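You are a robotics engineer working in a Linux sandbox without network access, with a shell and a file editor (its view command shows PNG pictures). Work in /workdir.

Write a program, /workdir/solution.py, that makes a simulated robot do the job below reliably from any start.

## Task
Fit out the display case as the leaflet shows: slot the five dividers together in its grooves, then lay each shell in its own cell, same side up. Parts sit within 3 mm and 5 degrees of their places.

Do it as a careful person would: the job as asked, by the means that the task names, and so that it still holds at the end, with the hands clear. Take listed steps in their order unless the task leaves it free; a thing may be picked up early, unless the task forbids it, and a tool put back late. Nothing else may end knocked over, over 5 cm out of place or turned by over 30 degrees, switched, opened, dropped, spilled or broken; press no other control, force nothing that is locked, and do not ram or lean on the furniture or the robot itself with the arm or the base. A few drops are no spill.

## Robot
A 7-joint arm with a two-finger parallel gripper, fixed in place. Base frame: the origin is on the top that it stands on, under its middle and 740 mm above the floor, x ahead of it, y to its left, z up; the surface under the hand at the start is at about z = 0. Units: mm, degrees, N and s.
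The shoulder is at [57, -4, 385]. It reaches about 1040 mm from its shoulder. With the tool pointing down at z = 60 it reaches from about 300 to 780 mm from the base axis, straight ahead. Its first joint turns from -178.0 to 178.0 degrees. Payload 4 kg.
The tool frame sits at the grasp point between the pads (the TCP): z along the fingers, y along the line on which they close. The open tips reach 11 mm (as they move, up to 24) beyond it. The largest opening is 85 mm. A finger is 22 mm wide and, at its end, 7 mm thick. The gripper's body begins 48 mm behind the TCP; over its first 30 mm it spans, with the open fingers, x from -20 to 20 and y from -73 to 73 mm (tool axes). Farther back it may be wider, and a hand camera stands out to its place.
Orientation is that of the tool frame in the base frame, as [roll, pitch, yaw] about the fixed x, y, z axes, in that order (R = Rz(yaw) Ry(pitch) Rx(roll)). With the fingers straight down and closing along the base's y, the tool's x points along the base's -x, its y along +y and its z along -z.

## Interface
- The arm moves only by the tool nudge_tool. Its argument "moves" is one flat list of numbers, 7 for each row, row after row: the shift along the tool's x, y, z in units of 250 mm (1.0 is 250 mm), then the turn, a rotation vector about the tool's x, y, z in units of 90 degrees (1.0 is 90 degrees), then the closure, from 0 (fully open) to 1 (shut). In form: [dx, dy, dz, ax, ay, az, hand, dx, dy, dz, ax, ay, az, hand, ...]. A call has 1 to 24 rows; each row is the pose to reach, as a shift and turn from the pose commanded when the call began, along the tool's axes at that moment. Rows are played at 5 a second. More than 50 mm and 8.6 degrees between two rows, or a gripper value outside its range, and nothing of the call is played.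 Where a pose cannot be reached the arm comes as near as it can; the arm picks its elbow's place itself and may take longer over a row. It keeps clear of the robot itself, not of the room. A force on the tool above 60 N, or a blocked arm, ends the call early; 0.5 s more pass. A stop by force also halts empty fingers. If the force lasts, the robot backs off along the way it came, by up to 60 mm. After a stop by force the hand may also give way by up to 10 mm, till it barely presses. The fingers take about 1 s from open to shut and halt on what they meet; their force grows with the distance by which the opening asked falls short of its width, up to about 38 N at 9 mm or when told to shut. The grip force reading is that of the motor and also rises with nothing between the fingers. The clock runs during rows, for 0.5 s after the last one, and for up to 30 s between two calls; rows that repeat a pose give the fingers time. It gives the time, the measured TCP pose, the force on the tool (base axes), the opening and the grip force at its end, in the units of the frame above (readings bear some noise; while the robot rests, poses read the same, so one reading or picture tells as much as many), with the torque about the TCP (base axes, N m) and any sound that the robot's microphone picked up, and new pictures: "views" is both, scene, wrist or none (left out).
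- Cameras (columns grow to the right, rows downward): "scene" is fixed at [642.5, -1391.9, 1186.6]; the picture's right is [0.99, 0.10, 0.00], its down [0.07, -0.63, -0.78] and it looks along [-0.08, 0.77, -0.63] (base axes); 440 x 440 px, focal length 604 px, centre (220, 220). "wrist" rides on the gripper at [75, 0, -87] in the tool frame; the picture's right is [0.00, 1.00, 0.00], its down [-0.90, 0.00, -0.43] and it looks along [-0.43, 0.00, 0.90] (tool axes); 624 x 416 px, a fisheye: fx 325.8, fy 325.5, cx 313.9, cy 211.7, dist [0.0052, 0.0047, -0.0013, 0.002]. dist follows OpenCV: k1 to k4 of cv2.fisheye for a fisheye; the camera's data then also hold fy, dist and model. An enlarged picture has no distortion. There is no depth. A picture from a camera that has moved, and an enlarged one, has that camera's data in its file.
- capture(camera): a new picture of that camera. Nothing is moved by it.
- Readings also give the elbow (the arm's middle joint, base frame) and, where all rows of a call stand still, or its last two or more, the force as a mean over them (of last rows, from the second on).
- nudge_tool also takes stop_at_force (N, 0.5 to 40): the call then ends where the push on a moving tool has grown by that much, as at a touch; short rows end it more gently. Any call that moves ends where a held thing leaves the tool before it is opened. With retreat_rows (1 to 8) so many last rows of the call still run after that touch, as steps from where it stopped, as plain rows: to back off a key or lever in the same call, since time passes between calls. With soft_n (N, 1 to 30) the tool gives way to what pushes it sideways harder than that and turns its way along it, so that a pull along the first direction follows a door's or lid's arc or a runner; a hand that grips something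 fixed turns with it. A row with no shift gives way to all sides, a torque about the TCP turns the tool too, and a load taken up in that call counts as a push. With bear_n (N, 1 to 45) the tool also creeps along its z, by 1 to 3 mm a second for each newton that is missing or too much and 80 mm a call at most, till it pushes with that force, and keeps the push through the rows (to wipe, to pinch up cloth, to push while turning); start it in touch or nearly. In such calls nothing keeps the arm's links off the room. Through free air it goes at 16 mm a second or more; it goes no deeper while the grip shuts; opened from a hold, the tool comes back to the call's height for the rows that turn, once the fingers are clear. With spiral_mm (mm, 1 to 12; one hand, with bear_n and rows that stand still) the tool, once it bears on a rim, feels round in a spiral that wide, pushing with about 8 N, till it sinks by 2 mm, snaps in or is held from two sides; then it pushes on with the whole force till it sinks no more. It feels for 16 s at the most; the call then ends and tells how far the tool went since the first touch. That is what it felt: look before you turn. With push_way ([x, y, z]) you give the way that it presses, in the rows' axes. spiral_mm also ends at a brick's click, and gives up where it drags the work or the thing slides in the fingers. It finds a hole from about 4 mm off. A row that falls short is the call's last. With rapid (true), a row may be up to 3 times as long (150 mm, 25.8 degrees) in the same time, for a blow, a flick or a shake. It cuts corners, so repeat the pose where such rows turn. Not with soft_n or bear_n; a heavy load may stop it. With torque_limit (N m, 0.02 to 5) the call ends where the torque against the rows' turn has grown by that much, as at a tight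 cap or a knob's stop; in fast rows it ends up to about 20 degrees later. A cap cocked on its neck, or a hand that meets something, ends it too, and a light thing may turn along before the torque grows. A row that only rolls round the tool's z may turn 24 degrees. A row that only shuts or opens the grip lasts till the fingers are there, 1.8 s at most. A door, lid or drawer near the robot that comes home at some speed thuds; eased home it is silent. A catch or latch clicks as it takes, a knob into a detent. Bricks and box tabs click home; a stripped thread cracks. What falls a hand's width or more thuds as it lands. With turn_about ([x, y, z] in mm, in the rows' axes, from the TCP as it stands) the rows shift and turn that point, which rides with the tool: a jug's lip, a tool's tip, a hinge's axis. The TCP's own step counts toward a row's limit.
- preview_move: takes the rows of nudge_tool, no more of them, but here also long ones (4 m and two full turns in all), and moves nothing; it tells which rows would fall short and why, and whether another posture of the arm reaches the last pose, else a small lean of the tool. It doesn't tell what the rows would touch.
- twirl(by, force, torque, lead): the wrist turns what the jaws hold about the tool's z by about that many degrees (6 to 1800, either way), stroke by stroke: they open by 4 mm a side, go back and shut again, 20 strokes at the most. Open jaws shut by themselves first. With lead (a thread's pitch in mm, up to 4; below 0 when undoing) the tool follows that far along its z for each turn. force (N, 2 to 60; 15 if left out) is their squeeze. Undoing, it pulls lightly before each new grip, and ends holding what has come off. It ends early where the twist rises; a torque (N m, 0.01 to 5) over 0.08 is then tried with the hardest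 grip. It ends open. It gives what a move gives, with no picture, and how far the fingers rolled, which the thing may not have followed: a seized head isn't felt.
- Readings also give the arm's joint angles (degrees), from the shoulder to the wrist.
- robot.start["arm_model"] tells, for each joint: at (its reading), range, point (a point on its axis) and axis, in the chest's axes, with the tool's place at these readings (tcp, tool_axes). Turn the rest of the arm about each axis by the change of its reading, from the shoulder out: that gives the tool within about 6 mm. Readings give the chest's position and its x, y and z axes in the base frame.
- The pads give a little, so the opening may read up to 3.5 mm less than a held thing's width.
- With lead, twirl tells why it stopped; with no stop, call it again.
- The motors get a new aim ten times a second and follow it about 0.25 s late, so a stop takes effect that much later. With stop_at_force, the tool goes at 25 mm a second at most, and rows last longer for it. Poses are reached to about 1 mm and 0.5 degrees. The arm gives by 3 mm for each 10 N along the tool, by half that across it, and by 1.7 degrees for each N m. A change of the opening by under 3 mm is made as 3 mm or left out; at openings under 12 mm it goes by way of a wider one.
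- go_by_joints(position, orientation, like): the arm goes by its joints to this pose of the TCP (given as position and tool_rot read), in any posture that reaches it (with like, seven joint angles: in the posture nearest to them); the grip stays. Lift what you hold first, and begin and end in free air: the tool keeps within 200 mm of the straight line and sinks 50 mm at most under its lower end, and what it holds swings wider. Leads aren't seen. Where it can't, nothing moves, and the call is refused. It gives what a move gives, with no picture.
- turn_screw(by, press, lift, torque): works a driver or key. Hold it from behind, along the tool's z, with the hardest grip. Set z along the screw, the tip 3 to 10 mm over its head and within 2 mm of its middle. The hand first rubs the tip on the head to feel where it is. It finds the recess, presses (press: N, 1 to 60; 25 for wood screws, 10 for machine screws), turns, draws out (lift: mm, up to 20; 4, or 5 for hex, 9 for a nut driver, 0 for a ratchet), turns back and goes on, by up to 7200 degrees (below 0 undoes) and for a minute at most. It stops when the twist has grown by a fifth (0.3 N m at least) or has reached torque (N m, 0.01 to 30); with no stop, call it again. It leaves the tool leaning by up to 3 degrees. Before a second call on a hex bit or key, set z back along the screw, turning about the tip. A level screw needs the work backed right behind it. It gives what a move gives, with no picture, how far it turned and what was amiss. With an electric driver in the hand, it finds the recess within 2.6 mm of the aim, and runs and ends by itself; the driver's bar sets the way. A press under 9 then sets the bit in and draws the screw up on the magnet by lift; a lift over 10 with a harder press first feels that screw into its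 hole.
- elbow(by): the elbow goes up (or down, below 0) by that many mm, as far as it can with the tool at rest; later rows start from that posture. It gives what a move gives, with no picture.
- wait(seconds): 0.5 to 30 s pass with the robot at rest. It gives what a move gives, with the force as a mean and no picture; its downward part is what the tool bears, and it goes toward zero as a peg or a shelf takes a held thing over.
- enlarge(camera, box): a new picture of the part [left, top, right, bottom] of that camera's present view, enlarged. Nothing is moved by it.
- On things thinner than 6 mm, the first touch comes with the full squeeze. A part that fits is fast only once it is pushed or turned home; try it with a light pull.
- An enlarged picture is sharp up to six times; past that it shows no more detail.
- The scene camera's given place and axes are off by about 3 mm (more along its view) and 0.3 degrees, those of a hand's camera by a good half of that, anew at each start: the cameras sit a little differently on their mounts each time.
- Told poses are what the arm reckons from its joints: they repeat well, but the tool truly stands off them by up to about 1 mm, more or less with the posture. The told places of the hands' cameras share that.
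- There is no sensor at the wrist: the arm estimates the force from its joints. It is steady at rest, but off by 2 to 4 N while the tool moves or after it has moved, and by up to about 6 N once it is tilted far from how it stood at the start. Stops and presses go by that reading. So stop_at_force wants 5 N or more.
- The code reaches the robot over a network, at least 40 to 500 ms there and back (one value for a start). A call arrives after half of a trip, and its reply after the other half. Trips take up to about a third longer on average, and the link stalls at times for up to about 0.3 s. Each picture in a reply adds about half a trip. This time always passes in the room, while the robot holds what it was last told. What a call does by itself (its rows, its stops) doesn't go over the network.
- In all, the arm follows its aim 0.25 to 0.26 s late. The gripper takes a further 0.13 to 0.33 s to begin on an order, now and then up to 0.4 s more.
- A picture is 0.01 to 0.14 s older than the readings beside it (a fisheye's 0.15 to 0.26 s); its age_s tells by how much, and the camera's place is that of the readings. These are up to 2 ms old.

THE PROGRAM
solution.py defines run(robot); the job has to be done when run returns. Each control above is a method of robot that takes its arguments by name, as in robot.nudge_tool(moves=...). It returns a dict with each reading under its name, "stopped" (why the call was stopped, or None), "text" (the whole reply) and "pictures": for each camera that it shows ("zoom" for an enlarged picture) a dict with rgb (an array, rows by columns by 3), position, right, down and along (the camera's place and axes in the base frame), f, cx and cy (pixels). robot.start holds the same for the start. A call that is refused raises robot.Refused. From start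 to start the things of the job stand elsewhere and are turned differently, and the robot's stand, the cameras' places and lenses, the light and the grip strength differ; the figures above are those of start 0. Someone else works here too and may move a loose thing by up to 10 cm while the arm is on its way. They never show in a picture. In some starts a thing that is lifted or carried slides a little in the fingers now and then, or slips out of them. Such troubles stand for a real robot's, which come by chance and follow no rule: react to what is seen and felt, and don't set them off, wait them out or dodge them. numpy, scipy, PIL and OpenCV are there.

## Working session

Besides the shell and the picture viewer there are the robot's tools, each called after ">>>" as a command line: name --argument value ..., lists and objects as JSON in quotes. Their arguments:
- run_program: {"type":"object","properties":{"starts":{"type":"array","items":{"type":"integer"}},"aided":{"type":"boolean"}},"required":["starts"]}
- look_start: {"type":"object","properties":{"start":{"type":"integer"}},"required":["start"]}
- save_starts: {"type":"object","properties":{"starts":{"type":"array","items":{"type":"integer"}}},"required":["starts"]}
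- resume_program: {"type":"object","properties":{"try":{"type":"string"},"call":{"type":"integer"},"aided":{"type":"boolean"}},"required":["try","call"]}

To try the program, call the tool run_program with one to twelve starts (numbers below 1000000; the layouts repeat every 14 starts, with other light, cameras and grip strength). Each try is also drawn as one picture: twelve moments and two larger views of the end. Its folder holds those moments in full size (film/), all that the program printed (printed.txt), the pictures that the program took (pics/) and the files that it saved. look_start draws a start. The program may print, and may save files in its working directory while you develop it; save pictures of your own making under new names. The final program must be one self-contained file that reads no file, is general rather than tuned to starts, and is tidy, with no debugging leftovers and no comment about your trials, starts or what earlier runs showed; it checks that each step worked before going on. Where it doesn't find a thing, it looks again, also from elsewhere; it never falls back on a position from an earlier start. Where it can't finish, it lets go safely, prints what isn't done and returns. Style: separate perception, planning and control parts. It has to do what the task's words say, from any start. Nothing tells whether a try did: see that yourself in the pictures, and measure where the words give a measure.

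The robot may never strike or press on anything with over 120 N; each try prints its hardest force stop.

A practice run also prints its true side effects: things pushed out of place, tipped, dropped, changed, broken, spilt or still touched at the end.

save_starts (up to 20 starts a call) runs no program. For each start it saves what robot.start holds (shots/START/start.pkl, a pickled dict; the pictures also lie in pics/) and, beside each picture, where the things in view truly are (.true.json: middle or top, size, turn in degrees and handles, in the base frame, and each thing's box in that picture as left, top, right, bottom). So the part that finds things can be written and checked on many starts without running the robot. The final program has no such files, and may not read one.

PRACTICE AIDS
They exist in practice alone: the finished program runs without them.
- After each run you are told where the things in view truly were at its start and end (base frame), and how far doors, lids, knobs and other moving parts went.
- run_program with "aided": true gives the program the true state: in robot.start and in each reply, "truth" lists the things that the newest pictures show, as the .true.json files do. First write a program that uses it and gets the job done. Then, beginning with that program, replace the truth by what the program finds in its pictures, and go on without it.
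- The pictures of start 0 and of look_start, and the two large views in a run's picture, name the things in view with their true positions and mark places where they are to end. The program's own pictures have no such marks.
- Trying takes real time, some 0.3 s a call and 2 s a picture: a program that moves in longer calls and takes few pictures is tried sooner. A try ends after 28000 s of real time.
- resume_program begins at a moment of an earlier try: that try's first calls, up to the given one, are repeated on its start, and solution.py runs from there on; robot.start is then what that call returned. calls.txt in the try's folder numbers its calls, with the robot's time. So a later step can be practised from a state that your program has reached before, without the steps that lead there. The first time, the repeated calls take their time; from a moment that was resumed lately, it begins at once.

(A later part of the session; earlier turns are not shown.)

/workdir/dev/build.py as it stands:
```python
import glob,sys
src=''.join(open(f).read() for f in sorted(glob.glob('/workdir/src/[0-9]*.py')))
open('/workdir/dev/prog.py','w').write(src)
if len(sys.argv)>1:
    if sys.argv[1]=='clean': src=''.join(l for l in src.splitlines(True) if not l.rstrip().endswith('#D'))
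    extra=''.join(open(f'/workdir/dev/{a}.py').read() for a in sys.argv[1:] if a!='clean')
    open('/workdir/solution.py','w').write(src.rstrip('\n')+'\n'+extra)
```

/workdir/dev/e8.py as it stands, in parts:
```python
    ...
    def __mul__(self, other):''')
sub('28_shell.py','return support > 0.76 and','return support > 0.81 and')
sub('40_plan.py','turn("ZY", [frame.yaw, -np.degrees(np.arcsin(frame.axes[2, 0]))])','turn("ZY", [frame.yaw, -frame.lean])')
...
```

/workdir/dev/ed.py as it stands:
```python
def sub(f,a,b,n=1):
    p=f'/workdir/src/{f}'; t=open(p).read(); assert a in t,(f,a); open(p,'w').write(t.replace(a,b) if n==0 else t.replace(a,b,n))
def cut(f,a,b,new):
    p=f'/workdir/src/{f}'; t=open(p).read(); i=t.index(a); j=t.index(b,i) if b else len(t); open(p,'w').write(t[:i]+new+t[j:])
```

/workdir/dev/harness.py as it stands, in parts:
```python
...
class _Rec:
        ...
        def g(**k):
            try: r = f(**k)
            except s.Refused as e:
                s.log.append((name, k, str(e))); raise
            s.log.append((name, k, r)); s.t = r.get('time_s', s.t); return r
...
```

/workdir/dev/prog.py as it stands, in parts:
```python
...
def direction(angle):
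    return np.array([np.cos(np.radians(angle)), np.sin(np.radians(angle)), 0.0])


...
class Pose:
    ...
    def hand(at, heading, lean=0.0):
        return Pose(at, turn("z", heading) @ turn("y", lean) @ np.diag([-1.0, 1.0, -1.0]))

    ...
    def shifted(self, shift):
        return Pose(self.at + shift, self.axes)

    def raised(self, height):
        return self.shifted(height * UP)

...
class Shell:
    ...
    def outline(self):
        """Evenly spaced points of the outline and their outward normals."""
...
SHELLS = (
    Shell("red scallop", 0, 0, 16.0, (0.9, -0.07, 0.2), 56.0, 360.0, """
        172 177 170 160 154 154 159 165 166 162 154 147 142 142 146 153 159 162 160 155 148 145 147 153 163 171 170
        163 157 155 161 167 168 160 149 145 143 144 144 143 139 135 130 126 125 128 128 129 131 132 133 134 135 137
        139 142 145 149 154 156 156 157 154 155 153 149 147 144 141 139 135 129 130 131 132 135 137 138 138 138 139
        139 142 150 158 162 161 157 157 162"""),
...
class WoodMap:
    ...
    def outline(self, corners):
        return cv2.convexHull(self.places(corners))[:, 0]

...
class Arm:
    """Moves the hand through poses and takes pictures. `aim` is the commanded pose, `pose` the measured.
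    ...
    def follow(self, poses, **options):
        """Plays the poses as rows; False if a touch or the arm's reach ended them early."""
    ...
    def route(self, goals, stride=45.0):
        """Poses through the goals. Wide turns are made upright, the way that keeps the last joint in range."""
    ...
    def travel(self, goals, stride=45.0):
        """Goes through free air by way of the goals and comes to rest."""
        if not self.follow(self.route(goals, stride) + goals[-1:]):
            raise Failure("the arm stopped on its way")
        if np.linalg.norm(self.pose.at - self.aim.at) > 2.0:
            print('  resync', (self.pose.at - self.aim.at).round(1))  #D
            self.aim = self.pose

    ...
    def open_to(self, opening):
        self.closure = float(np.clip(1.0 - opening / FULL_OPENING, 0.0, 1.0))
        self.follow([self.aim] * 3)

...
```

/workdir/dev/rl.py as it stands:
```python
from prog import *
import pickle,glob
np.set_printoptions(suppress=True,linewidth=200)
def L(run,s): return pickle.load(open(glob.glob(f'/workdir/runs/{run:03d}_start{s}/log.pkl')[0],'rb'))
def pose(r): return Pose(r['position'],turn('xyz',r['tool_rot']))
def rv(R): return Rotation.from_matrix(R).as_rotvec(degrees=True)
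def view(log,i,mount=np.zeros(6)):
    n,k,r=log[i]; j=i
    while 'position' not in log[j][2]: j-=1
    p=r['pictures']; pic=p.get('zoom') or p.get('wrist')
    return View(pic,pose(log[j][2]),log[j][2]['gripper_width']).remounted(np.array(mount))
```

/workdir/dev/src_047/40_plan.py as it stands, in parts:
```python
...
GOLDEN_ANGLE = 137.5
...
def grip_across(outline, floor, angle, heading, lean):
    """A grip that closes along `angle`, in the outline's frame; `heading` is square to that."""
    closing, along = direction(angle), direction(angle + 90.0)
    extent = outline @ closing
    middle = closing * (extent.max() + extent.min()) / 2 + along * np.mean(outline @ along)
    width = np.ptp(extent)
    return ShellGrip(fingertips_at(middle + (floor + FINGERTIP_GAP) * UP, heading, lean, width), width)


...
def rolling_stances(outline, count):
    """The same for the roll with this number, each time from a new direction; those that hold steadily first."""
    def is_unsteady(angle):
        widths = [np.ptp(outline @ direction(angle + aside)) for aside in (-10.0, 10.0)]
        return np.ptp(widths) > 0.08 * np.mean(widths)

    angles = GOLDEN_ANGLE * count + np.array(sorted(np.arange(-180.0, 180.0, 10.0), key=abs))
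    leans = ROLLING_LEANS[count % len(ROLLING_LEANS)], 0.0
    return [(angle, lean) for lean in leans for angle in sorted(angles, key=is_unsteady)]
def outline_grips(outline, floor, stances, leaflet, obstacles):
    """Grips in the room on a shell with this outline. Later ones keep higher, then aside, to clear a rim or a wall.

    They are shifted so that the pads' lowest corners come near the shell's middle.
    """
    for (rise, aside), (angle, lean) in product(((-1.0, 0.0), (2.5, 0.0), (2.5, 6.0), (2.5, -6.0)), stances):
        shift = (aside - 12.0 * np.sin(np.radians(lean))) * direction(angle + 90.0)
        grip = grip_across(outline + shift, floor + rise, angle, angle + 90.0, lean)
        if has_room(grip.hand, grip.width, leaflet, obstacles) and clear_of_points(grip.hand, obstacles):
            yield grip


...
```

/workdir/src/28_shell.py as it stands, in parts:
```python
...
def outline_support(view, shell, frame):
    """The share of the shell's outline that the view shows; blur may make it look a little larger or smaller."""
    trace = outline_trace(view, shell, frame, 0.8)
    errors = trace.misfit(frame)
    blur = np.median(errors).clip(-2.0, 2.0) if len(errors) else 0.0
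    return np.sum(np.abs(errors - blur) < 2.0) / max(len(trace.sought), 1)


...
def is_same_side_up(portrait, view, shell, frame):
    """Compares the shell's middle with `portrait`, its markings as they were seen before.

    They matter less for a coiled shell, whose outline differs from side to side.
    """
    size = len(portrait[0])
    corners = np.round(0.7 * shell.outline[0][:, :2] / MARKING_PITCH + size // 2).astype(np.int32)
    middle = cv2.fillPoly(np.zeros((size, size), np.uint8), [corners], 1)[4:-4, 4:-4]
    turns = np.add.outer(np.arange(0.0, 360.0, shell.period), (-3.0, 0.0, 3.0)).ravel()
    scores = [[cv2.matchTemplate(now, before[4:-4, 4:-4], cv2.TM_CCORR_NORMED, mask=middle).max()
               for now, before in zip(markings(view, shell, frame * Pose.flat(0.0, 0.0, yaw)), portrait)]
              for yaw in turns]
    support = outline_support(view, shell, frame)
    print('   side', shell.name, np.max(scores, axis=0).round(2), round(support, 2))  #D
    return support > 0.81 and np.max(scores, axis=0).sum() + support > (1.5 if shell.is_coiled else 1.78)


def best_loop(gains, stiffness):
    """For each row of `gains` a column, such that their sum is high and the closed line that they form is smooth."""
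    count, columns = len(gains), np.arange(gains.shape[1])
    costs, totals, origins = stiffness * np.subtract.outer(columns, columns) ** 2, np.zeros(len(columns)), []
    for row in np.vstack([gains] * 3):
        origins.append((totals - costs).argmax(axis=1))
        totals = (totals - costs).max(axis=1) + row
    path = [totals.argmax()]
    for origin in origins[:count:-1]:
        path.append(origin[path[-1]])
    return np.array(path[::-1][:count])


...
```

```bash
cd /workdir/runs; grep -h MARGIN 050_start*/out.txt | sed 's/.*MARGIN//'
```

```text
 red scallop -220 0 -2.0: -0.1>-0.1 (dz 0.4 f 1) | 0.0: -0.1>-0.1 (dz -0.1 f 3) | 1.5: -0.1>-0.1 (dz 0.5 f 2) | 3.0: -0.6>-0.6 (dz -0.1 f 1) | 4.5: -8.6>-8.9 (dz 3.9 f 7)
 white cockle -149 0 -2.0: -0.4>-0.4 (dz 0.5 f 2) | 0.0: -0.5>-0.5 (dz 0.5 f 1) | 1.5: -0.5>-0.5 (dz 0.6 f 4) | 3.0: -0.5>-0.5 (dz 0.4 f 2) | 4.5: -0.5>-0.5 (dz 0.6 f 2)
 blue mussel -118 0 -2.0: -0.4>-0.4 (dz -0.1 f 2) | 0.0: -0.4>-0.4 (dz -0.1 f 2) | 1.5: -0.4>-0.4 (dz -0.3 f 3) | 3.0: -0.7>-0.7 (dz 0.7 f 4) | 4.5: -1.2>-1.2 (dz 0.5 f 2)
 yellow clam -212 0 -2.0: -0.5>-0.5 (dz 0.7 f 2) | 0.0: -0.5>-0.5 (dz 0.5 f 2) | 1.5: -0.2>-0.2 (dz -0.1 f 2) | 3.0: -0.5>-0.5 (dz -0.0 f 3) | 4.5: -1.8>-1.8 (dz 0.6 f 2)
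 orange whelk -145 10 -2.0: 0.2>0.2 (dz 0.1 f 2) | 0.0: -0.1>-0.1 (dz 0.9 f 2) | 1.5: -0.1>-0.1 (dz 0.1 f 2) | 3.0: -0.9>-0.9 (dz 0.2 f 3) | 4.5: -2.2>-2.2 (dz 0.7 f 2)
 violet snail -179 0 -2.0: -0.2>-0.2 (dz 0.5 f 2) | 0.0: -0.2>-0.2 (dz 0.0 f 3) | 1.5: -0.2>-0.2 (dz -0.2 f 2) | 3.0: -0.2>-0.2 (dz 0.4 f 2) | 4.5: -0.7>-0.7 (dz 0.0 f 3)
 cream turret -133 10 -2.0: -0.2>-0.2 (dz 0.3 f 3) | 0.0: -0.2>-0.2 (dz 0.1 f 2) | 1.5: -0.8>-0.8 (dz 0.4 f 1) | 3.0: -2.1>-2.1 (dz 0.4 f 4) | 4.5: -3.7>-3.7 (dz 0.4 f 1)
 black periwinkle -175 0 -2.0: -0.2>-0.2 (dz 0.2 f 2) | 0.0: -0.2>-0.2 (dz -0.2 f 3) | 1.5: -0.2>-0.2 (dz -0.6 f 1) | 3.0: -0.5>-0.5 (dz -0.1 f 2) | 4.5: -1.3>-1.3 (dz -0.1 f 4)
 green urchin -138 0 -2.0: -0.6>-0.6 (dz -0.1 f 4) | 0.0: -0.3>-0.3 (dz -0.2 f 2) | 1.5: -0.3>-0.3 (dz -0.0 f 1) | 3.0: -0.6>-0.6 (dz 0.3 f 2) | 4.5: -0.3>-0.3 (dz -0.0 f 2)
 tiger cowrie -138 10 -2.0: -1.1>-1.1 (dz 0.0 f 2) | 0.0: -2.2>-2.2 (dz -0.4 f 3) | 1.5: -1.0>-1.0 (dz 0.2 f 5) | 3.0: -1.0>-1.0 (dz -0.2 f 2) | 4.5: -1.3>-1.3 (dz -0.2 f 1)
 pink conch -133 0 -2.0: 0.2>0.2 (dz 0.2 f 4) | 0.0: 0.2>0.2 (dz -0.0 f 2) | 1.5: 0.2>0.2 (dz -0.3 f 2) | 3.0: 0.2>0.2 (dz -0.1 f 3) | 4.5: -0.3>-0.3 (dz -0.5 f 3)
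 teal turban -162 0 -2.0: -0.3>-0.3 (dz -0.9 f 4) | 0.0: -0.3>-0.3 (dz 0.0 f 2) | 1.5: -0.3>-0.3 (dz 0.1 f 2) | 3.0: -0.3>-0.3 (dz -0.8 f 1) | 4.5: -0.3>-0.3 (dz -0.5 f 2)
 red scallop -220 0 -2.0: 0.0>0.0 (dz 0.1 f 2) | 0.0: 0.3>0.3 (dz 0.2 f 2) | 1.5: 0.0>0.0 (dz 0.1 f 2) | 3.0: 0.0>0.0 (dz -0.2 f 3) | 4.5: -0.5>-8.9 (dz 0.3 f 3)
 white cockle -125 0 -2.0: -0.4>-0.4 (dz 0.0 f 3) | 0.0: -0.4>-0.4 (dz -0.1 f 3) | 1.5: -0.4>-0.4 (dz -0.1 f 2) | 3.0: -0.4>-0.4 (dz 0.0 f 4) | 4.5: -0.6>-0.6 (dz -0.3 f 3)
 blue mussel -118 0 -2.0: -0.2>-0.2 (dz -0.2 f 3) | 0.0: -0.2>-0.2 (dz -0.3 f 4) | 1.5: -0.2>-0.2 (dz -0.0 f 2) | 3.0: -0.2>-0.2 (dz 0.2 f 1) | 4.5: -1.0>-1.0 (dz -0.1 f 3)
 yellow clam -212 0 -2.0: -0.1>-0.1 (dz 0.2 f 3) | 0.0: -0.1>-0.1 (dz 0.2 f 2) | 1.5: -0.1>-0.1 (dz 0.3 f 3) | 3.0: -0.7>-0.7 (dz 0.2 f 2) | 4.5: -1.8>-2.3 (dz 0.6 f 2)
 orange whelk -145 14 -2.0: 0.4>-0.1 (dz 0.3 f 3) | 0.0: -0.1>-0.1 (dz 0.2 f 2) | 1.5: -0.4>-0.4 (dz 0.5 f 3) | 3.0: -2.0>-2.0 (dz 1.7 f 5) | 4.5: -4.4>-9.0 (dz 2.8 f 5)
 violet snail -179 0 -2.0: -0.2>-0.2 (dz -0.4 f 3) | 0.0: -0.2>-0.2 (dz -0.6 f 0) | 1.5: -0.2>-0.2 (dz -0.6 f 3) | 3.0: -0.2>-0.2 (dz -0.3 f 3) | 4.5: -0.2>-0.2 (dz -0.7 f 2)
 cream turret -133 0 -2.0: 0.0>0.0 (dz -0.5 f 2) | 0.0: 0.0>0.0 (dz -0.8 f 3) | 1.5: -0.6>-0.6 (dz -0.5 f 2) | 3.0: -1.6>-1.6 (dz -0.5 f 3) | 4.5: -0.6>-0.6 (dz -0.7 f 4)
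 black periwinkle -175 10 -2.0: -0.0>-0.0 (dz -0.1 f 2) | 0.0: -0.0>-0.0 (dz -1.1 f 2) | 1.5: -0.5>-0.5 (dz -0.8 f 3) | 3.0: -1.3>-1.3 (dz -0.2 f 5) | 4.5: -2.1>-2.1 (dz -0.2 f 2)
 green urchin -138 0 -2.0: -1.0>-1.0 (dz -0.7 f 2) | 0.0: -1.0>-1.0 (dz -0.6 f 2) | 1.5: -0.2>-0.2 (dz -1.1 f 2) | 3.0: -0.5>-0.5 (dz -0.8 f 1) | 4.5: -0.5>-0.5 (dz -0.8 f 2)
 tiger cowrie -132 14 -2.0: -1.0>-1.0 (dz -0.8 f 3) | 0.0: -1.0>-1.0 (dz -0.6 f 2) | 1.5: -1.0>-1.0 (dz -0.7 f 4) | 3.0: -2.6>-2.6 (dz 0.4 f 5) | 4.5: -2.4>-2.4 (dz -0.3 f 5)
 pink conch -133 0 -2.0: -0.3>-0.3 (dz -0.8 f 2) | 0.0: -0.0>-0.0 (dz -0.8 f 2) | 1.5: -0.0>-0.0 (dz -1.3 f 2) | 3.0: -0.0>-0.0 (dz -0.9 f 3) | 4.5: -0.3>-0.3 (dz -1.3 f 2)
 teal turban -162 0 -2.0: 0.5>0.5 (dz -0.9 f 2) | 0.0: 0.2>0.2 (dz -1.7 f 1) | 1.5: 0.2>0.2 (dz -0.5 f 4) | 3.0: 0.2>0.2 (dz -1.4 f 2) | 4.5: -0.1>-0.1 (dz -1.2 f 4)
```

```bash
cd /workdir/dev; cat > exp5.py <<'EOF'

def _run(robot):
    arm = Arm(robot); arm.open_to(30.0)
    home = arm.aim.shifted(np.array([0.3, 6.0, -1.5])); arm.travel([home]); arm.open_to(7.5)
    print('start', arm.opening, arm.pose.at)
    print(arm.follow(arm.route([home.raised(8)], 4.0) + [home.raised(8)] * 10), arm.opening)
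    for i in range(3):
        ok = arm.follow(arm.route([home.raised(45), home.raised(8)], 12.0)); print('updown', ok, arm.opening, arm.pose.at)
EOF
python3 build.py harness exp5
```

```text
(no output)
```

>>> resume_program --try "048_start595" --call 537 --aided true

```text
start 595: the program ran to its end; ended at 879 s after 7 calls; force stops 0; side effects: sea turret is still touched; picture: runs/051_start595/film.png
truly, at the start (base frame, mm): display case middle [386.0, 284.0, 20.0], turned 0.0 degrees; long divider middle [80.0, 263.0, 19.0], turned 3.0 degrees; long divider middle [76.0, 343.0, 19.0], turned 3.0 degrees; short divider middle [81.0, 223.0, 19.0], turned 3.0 degrees; short divider middle [78.0, 303.0, 19.0], turned 3.0 degrees; short divider middle [74.0, 383.0, 19.0], turned 3.0 degrees; scallop shell middle [660.0, 326.0, 16.0], turned 74.0 degrees; cockle shell middle [724.0, 202.0, 19.0], turned 89.0 degrees; mussel shell middle [596.0, 388.0, 16.0], turned 98.0 degrees; clam shell middle [660.0, 264.0, 16.0], turned 113.0 degrees; whelk shell middle [724.0, 388.0, 18.0], turned 72.0 degrees; snail shell middle [596.0, 202.0, 19.0], turned 65.0 degrees; turret shell middle [724.0, 264.0, 16.0], turned 100.0 degrees; periwinkle shell middle [660.0, 388.0, 18.0], turned 85.0 degrees; urchin shell middle [596.0, 264.0, 18.0], turned 76.0 degrees; tiger cowrie shell middle [724.0, 326.0, 18.0], turned 111.0 degrees
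truly, at the end (base frame, mm): display case middle [386.0, 284.0, 20.0], turned 0.0 degrees; long divider middle [386.0, 269.0, 19.0], turned 0.0 degrees; long divider middle [386.0, 330.0, 19.0], turned 0.0 degrees; short divider middle [447.0, 299.0, 19.0], turned 90.0 degrees; short divider middle [386.0, 299.0, 19.0], turned 90.0 degrees; short divider middle [325.0, 299.0, 19.0], turned 90.0 degrees; scallop shell middle [295.0, 360.0, 16.0], turned 59.0 degrees; cockle shell middle [356.0, 360.0, 19.0], turned 60.0 degrees; mussel shell middle [416.0, 361.0, 16.0], turned 60.0 degrees; clam shell middle [478.0, 360.0, 16.0], turned 59.0 degrees; whelk shell middle [296.0, 300.0, 18.0], turned 58.0 degrees; snail shell middle [356.0, 300.0, 19.0], turned 61.0 degrees; turret shell middle [724.0, 263.0, 24.0], turned 100.0 degrees; periwinkle shell middle [660.0, 388.0, 18.0], turned 85.0 degrees; urchin shell middle [596.0, 264.0, 18.0], turned 76.0 degrees; tiger cowrie shell middle [724.0, 326.0, 18.0], turned 111.0 degrees
[6 876s] updown True 16.5 [720.7 266.9  43.7]
[7 879s] updown True 16.5 [721.6 266.6  44.1]
```

```bash
cd /workdir/runs; cut -c1-200 051_start595/out.txt
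```

```text
[3 868s] start 16.5 [721.  267.1  35.9]
[4 871s] True 16.5
[5 874s] updown True 16.5 [721.2 266.8  43.3]
[6 876s] updown True 16.5 [720.7 266.9  43.7]
[7 879s] updown True 16.5 [721.6 266.6  44.1]
```

```bash
cd /workdir/dev; cat > exp5.py <<'EOF'

def _run(robot):
    arm = Arm(robot); base = arm.aim
    for dy, dz in ((9, 0), (6, 0), (3, 0), (1.5, 0), (0, -1.5), (0, 0), (-1.5, -1.5), (-1.5, 0), (-3, -1.5), (-3, 0), (-5, -1.5)):
        arm.open_to(30.0)
        home = base.shifted(np.array([0.05 * dy, dy, dz])); arm.travel([home]); arm.open_to(7.5); w = arm.opening
        ok = arm.follow(arm.route([home.raised(4)], 4.0) + [home.raised(4)] * 20)
        print(dy, dz, w, ok, arm.opening)
        if ok: arm.travel([home])
EOF
python3 build.py harness exp5
```

```text
(no output)
```

>>> resume_program --try "048_start595" --call 537 --aided true

```text
start 595: the program ran to its end; ended at 990 s after 55 calls; force stops 0; side effects: sea turret is still touched; picture: runs/052_start595/film.png
truly, at the start (base frame, mm): display case middle [386.0, 284.0, 20.0], turned 0.0 degrees; long divider middle [80.0, 263.0, 19.0], turned 3.0 degrees; long divider middle [76.0, 343.0, 19.0], turned 3.0 degrees; short divider middle [81.0, 223.0, 19.0], turned 3.0 degrees; short divider middle [78.0, 303.0, 19.0], turned 3.0 degrees; short divider middle [74.0, 383.0, 19.0], turned 3.0 degrees; scallop shell middle [660.0, 326.0, 16.0], turned 74.0 degrees; cockle shell middle [724.0, 202.0, 19.0], turned 89.0 degrees; mussel shell middle [596.0, 388.0, 16.0], turned 98.0 degrees; clam shell middle [660.0, 264.0, 16.0], turned 113.0 degrees; whelk shell middle [724.0, 388.0, 18.0], turned 72.0 degrees; snail shell middle [596.0, 202.0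, 19.0], turned 65.0 degrees; turret shell middle [724.0, 264.0, 16.0], turned 100.0 degrees; periwinkle shell middle [660.0, 388.0, 18.0], turned 85.0 degrees; urchin shell middle [596.0, 264.0, 18.0], turned 76.0 degrees; tiger cowrie shell middle [724.0, 326.0, 18.0], turned 111.0 degrees
truly, at the end (base frame, mm): display case middle [386.0, 284.0, 20.0], turned 0.0 degrees; long divider middle [386.0, 269.0, 19.0], turned 0.0 degrees; long divider middle [386.0, 330.0, 19.0], turned 0.0 degrees; short divider middle [447.0, 299.0, 19.0], turned 90.0 degrees; short divider middle [386.0, 299.0, 19.0], turned 90.0 degrees; short divider middle [325.0, 299.0, 19.0], turned 90.0 degrees; scallop shell middle [295.0, 360.0, 16.0], turned 59.0 degrees; cockle shell middle [356.0, 360.0, 19.0], turned 60.0 degrees; mussel shell middle [416.0, 361.0, 16.0], turned 60.0 degrees; clam shell middle [478.0, 360.0, 16.0], turned 59.0 degrees; whelk shell middle [296.0, 300.0, 18.0], turned 58.0 degrees; snail shell middle [356.0, 300.0, 19.0], turned 61.0 degrees; turret shell middle [723.0, 263.0, 16.0], turned 99.0 degrees; periwinkle shell middle [660.0, 388.0, 18.0], turned 85.0 degrees; urchin shell middle [596.0, 264.0, 18.0], turned 76.0 degrees; tiger cowrie shell middle [724.0, 326.0, 18.0], turned 111.0 degrees
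[49 977s] -3 0 15.9 True 15.9
[54 989s] -5 -1.5 16.5 True 16.5
```

```bash
cd /workdir/runs; cut -c1-100 052_start595/out.txt
```

```text
[4 873s] 9 0 16.5 True 16.5
[9 885s] 6 0 16.5 True 16.5
[14 896s] 3 0 16.5 True 16.5
[19 908s] 1.5 0 16.5 True 16.5
[24 919s] 0 -1.5 16.5 True 16.5
[29 931s] 0 0 16.5 True 16.5
[34 942s] -1.5 -1.5 16.5 True 16.5
[39 954s] -1.5 0 16.5 True 15.9
[44 965s] -3 -1.5 16.5 True 16.5
[49 977s] -3 0 15.9 True 15.9
[54 989s] -5 -1.5 16.5 True 16.5
```

```bash
cd /workdir/dev; cat > q22.py <<'EOF'
from rl import *
for s in SHELLS:
    o=s.outline[0]; c,a=direction(s.grip),direction(s.grip+90); e=o@c; m=np.mean(o@a)
    M=cv2.moments(o[:,:2].astype(np.float32)); g=np.array([M['m10'],M['m01'],0])/M['m00']
    hi=o[e>e.max()-0.4]@a-m; lo=o[e<e.min()+0.4]@a-m
    print(s.name, 'contacts',hi.min().round(1),hi.max().round(1),'|',lo.min().round(1),lo.max().round(1),'centroid',(g@a-m).round(1))
EOF
python3 q22.py; grep -n "FINGERTIP_GAP" ../src/*.py; sed -n 1,100p ../src/40_plan.py
```

```text
red scallop contacts 1.8 4.0 | -2.6 1.2 centroid -0.0
white cockle contacts -1.1 0.8 | -1.6 0.9 centroid 0.4
blue mussel contacts -8.5 0.5 | -9.2 -1.3 centroid -0.9
yellow clam contacts -4.5 2.6 | -2.2 2.4 centroid -0.0
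orange whelk contacts -3.7 1.5 | -7.8 18.6 centroid -1.1
violet snail contacts -7.6 8.2 | -6.2 -1.3 centroid -0.1
cream turret contacts -9.7 -3.9 | -13.4 18.6 centroid -1.8
black periwinkle contacts -5.2 8.4 | -3.8 -0.1 centroid -0.1
green urchin contacts -2.8 2.8 | -3.9 3.8 centroid 0.0
tiger cowrie contacts -5.3 3.0 | -6.3 2.5 centroid -0.1
pink conch contacts -2.1 5.3 | -1.2 7.9 centroid 0.5
teal turban contacts 1.8 6.0 | -8.1 12.7 centroid -0.3
../src/40_plan.py:217:FINGERTIP_GAP = 2.5
../src/40_plan.py:239:    return ShellGrip(fingertips_at(middle + (floor + FINGERTIP_GAP) * UP, heading, lean, width), width)


# ---------------------------------------------------------------------------------------------
# Planning: the hand
# ---------------------------------------------------------------------------------------------

FIRST_JOINT_AXIS = np.array([60.0, 0.0, 0.0])
SHOULDER = np.array([60.0, 0.0, 385.0])
WRIST = np.array([0.0, 0.0, -309.5])  # in tool axes
EASY_STRETCH = (275.0, 712.0)  # from the shoulder to the wrist
EASY_RADIUS = 500.0

# Balls that enclose the hand and the wrist, in tool axes: x, y, z and radius.
HAND_BALLS = np.array([[*CAMERA_OFFSET, 40.0], [0.0, 50.0, -60.0, 30.0], [0.0, -50.0, -60.0, 30.0],
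                       [0.0, 0.0, -150.0, 55.0], [0.0, 0.0, -300.0, 70.0]])


def camera_over(point, height, heading, lean=CAMERA_PITCH):
    hand = Pose.hand([0.0, 0.0, 0.0], heading, lean)
    return hand.shifted(np.array([point[0], point[1], height]) - hand.world(CAMERA_OFFSET))


def fingertips_at(point, heading, lean, opening):
    """The hand with the lowest corners of its fingertips at the height of `point`, about that point."""
    middle = point + PAD_WIDTH / 2 * abs(np.sin(np.radians(lean))) * UP
    return Pose.hand(middle, heading, lean) * Pose([0.0, 0.0, -tip_depth(opening)])


def viewpoints(point, height, case, lean):
    """Hand poses with the camera above `point` and the hand away from the leaflet, easy ones first.

    Later ones look from further out or further in, for a point that is too near or too far.
    """
    radial = (point - FIRST_JOINT_AXIS) * [1, 1, 0]
    toward_easy = np.sign(EASY_RADIUS - np.linalg.norm(radial)) * direction(bearing(radial))
    for shift in (0.0, 50.0, 100.0, 160.0):
        hands = [camera_over(point + shift * toward_easy, height, case.yaw + heading, lean)
                 for heading in (-90, -50, -130, -10, -170)]
        yield from sorted(hands, key=lambda hand: abs(np.hypot(*(hand.at - FIRST_JOINT_AXIS)[:2]) - EASY_RADIUS))


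def last_joint(hand):
    """Roughly the angle of the wrist's last joint."""
    return wrap(180.0 - bearing(hand.at - FIRST_JOINT_AXIS) + hand.heading)


def is_comfortable(hand):
    """True while the elbow is neither stretched nor folded, so that the hand follows its aim."""
    return EASY_STRETCH[0] < np.linalg.norm(hand.world(WRIST) - SHOULDER) < EASY_STRETCH[1]


def clear_of_leaflet(hand, leaflet):
    return np.all(leaflet.local(hand.world(HAND_BALLS[:, :3]))[:, 1] + HAND_BALLS[:, 3] < 0.0)


def clear_of_points(hand, points):
    return np.all(np.linalg.norm(hand.world(HAND_BALLS[:, :3]) - points[:, None], axis=-1) > HAND_BALLS[:, 3])


def finger_clearance(hand, opening, obstacles):
    """Least gap between the room that the fingers sweep as they shut and the obstacle points that they reach below."""
    x, y, z = hand.local(obstacles).T
    gaps = [np.maximum(np.abs(x) - half_width, np.abs(y) - opening / 2 - thickness)[tip_depth(opening) - z > start]
            for start, half_width, thickness in FINGER_PARTS]
    return np.min(np.concatenate(gaps), initial=20.0)


def room_to_open(hand, width, obstacles):
    """An opening that shares the room about a thing between both sides of the fingers; None if there is too little."""
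    for gap in (8.0, 5.0, 3.5, 2.5, 1.75, 1.0):
        if finger_clearance(hand, width + 2 * gap, obstacles) > 0.5 * (gap - 1.0):
            return width + 2 * gap
    return None


# ---------------------------------------------------------------------------------------------
# Planning: dividers
# ---------------------------------------------------------------------------------------------

# Heights of a divider's lower edge above the floor.
ENTERED, ABOVE_CLIPS, ABOVE_ALL = 12.0, 28.0, 80.0

CROSSINGS = tuple(np.array([u * CELL_PITCH, v * CELL_PITCH / 2, DIVIDER_TOP])
                  for u, v in ((-1, 1), (-1, -1), (0, -1), (0, 1), (1, 1), (1, -1)))

# On the table before the case a divider stands for a new grip.
REGRIP_PLACE = Pose([0.0, -185.0, DIVIDER_HEIGHT])
# Seen from its seat, a short divider stands here on the long ones, with no notch over another.
SQUARING_PLACE = Pose([16.0, 12.0, DIVIDER_HEIGHT])

# Grips as (place along the divider, lean). With a fitting grip the camera sees the divider's end.
FITTING_GRIPS = {LONG: ((-35.0, 15.0), (-35.0, 20.0), (-25.0, 25.0)), SHORT: ((-5.0, 12.0), (-5.0, 20.0))}
FETCHING_GRIPS = ((0.0, 20.0), (0.0, 30.0), (30.0, 25.0), (52.0, 20.0), (60.0, 25.0), (70.0, 30.0), (78.0, 30.0),
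                  (78.0, 35.0), (78.0, 45.0), (84.0, 55.0))
DRAW = 20.0  # for a divider that is taken by its end, beside the mounting plate
DRAG = 35.0  # for a divider that lies too close to something for the fingers

# A flat divider is laid on the front panel with one end jutting out, and taken there by its faces.
OVERHANG, SIDE_GRIP_ELEVATION = 42.0, 28.0
```

```bash
cd /workdir/dev; cat > e9.py <<'EOF'
from ed import *
sub('40_plan.py','FINGERTIP_GAP = 2.5','FINGERTIP_GAP = 1.8')
sub('40_plan.py','''    """A grip that closes along `angle`, in the outline's frame; `heading` is square to that."""
    closing, along = direction(angle), direction(angle + 90.0)
    extent = outline @ closing
    middle = closing * (extent.max() + extent.min()) / 2 + along * np.mean(outline @ along)
''','''    """A grip on the outline's widest part that closes along `angle`, in its frame; `heading` is square to that."""
    closing, along = direction(angle), direction(angle + 90.0)
    extent, places = outline @ closing, outline @ along
    cuts = np.linspace(places.min(), places.max(), 15)
    widths = np.array([np.ptp(extent[np.abs(places - cut) < 3.0]) for cut in cuts])
    middle = closing * (extent.max() + extent.min()) / 2 + along * np.average(cuts, weights=widths ** 4)
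''')
sub('40_plan.py','((-1.0, 0.0), (2.5, 0.0), (2.5, 6.0), (2.5, -6.0))','((0.0, 0.0), (3.0, 0.0), (3.0, 6.0), (3.0, -6.0))')
sub('40_plan.py','''    def is_unsteady(angle):
        widths = [np.ptp(outline @ direction(angle + aside)) for aside in (-10.0, 10.0)]
        return np.ptp(widths) > 0.08 * np.mean(widths)

    angles = GOLDEN_ANGLE * count + np.array(sorted(np.arange(-180.0, 180.0, 10.0), key=abs))
''','''    def width(angle):
        return np.ptp(outline @ direction(angle))

    def is_unsteady(angle):
        return abs(width(angle + 10.0) - width(angle - 10.0)) > 0.08 * width(angle) or width(angle) > 1.5 * narrowest

    angles = GOLDEN_ANGLE * count + np.array(sorted(np.arange(-180.0, 180.0, 10.0), key=abs))
    narrowest = min(map(width, angles))
''')
sub('28_shell.py','''    """Compares the shell's middle with `portrait`, its markings as they were seen before.

    They matter less for a coiled shell, whose outline differs from side to side.
    """
''','''    """A coiled shell's outline tells its side. Others are compared with `portrait`, their markings as seen before."""
    support = outline_support(view, shell, frame)
    if shell.is_coiled or support <= 0.8:
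        print('   side', shell.name, round(support, 2))  #D
        return support > 0.8
''')
cut('28_shell.py','''              for yaw in turns]
    support =''','''

def best_loop''','''              for yaw in turns]
    print('   side', shell.name, np.max(scores, axis=0).round(2), round(support, 2))  #D
    return np.max(scores, axis=0).sum() + support > 1.78
''')
EOF
python3 e9.py; python3 build.py; python3 - <<'EOF'
from rl import *
import time
for s in SHELLS:
    o=s.outline[0]; a=direction(s.grip+90); t=time.time(); g=grip_across(o,0,s.grip,s.grip+90,0); t=time.time()-t
    print(s.name, (g.hand.at@a-np.mean(o@a)).round(1), round(t*1e3,1),end='; ')
EOF
grep -n "def is_same_side_up" -A20 ../src/28_shell.py
```

```text
red scallop -0.3 0.4; white cockle -0.3 0.2; blue mussel -3.3 0.2; yellow clam -0.0 0.2; orange whelk -1.3 0.2; violet snail -0.2 0.2; cream turret -5.4 0.2; black periwinkle -0.8 0.2; green urchin -0.0 0.2; tiger cowrie -1.0 0.1; pink conch 2.0 0.1; teal turban 1.5 0.1; 120:def is_same_side_up(portrait, view, shell, frame):
121-    """A coiled shell's outline tells its side. Others are compared with `portrait`, their markings as seen before."""
122-    support = outline_support(view, shell, frame)
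123-    if shell.is_coiled or support <= 0.8:
124-        print('   side', shell.name, round(support, 2))  #D
125-        return support > 0.8
126-    size = len(portrait[0])
127-    corners = np.round(0.7 * shell.outline[0][:, :2] / MARKING_PITCH + size // 2).astype(np.int32)
128-    middle = cv2.fillPoly(np.zeros((size, size), np.uint8), [corners], 1)[4:-4, 4:-4]
129-    turns = np.add.outer(np.arange(0.0, 360.0, shell.period), (-3.0, 0.0, 3.0)).ravel()
130-    scores = [[cv2.matchTemplate(now, before[4:-4, 4:-4], cv2.TM_CCORR_NORMED, mask=middle).max()
131-               for now, before in zip(markings(view, shell, frame * Pose.flat(0.0, 0.0, yaw)), portrait)]
132-              for yaw in turns]
133-    print('   side', shell.name, np.max(scores, axis=0).round(2), round(support, 2))  #D
134-    return np.max(scores, axis=0).sum() + support > 1.78
135-
136-
137-def best_loop(gains, stiffness):
138-    """For each row of `gains` a column, such that their sum is high and the closed line that they form is smooth."""
139-    count, columns = len(gains), np.arange(gains.shape[1])
140-    costs, totals, origins = stiffness * np.subtract.outer(columns, columns) ** 2, np.zeros(len(columns)), []
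```

```bash
cd /workdir/dev; cat > e9.py <<'EOF'
from ed import *
sub('40_plan.py','np.ptp(extent[np.abs(places - cut) < 3.0])','np.ptp(extent[np.argsort(np.abs(places - cut))[:len(outline) // 8]])')
EOF
python3 e9.py; python3 build.py harness; python3 - <<'EOF'
from rl import *
for s in SHELLS:
    o=s.outline[0]; a=direction(s.grip+90); g=grip_across(o,0,s.grip,s.grip+90,0)
    print(s.name, (g.hand.at@a-np.mean(o@a)).round(1),end='; ')
EOF
cp -r ../src src_053
```

```text
red scallop -0.3; white cockle -0.0; blue mussel -2.9; yellow clam -0.1; orange whelk -1.5; violet snail -0.2; cream turret -5.2; black periwinkle -0.6; green urchin 0.0; tiger cowrie -0.7; pink conch 1.7; teal turban 1.2; 
```

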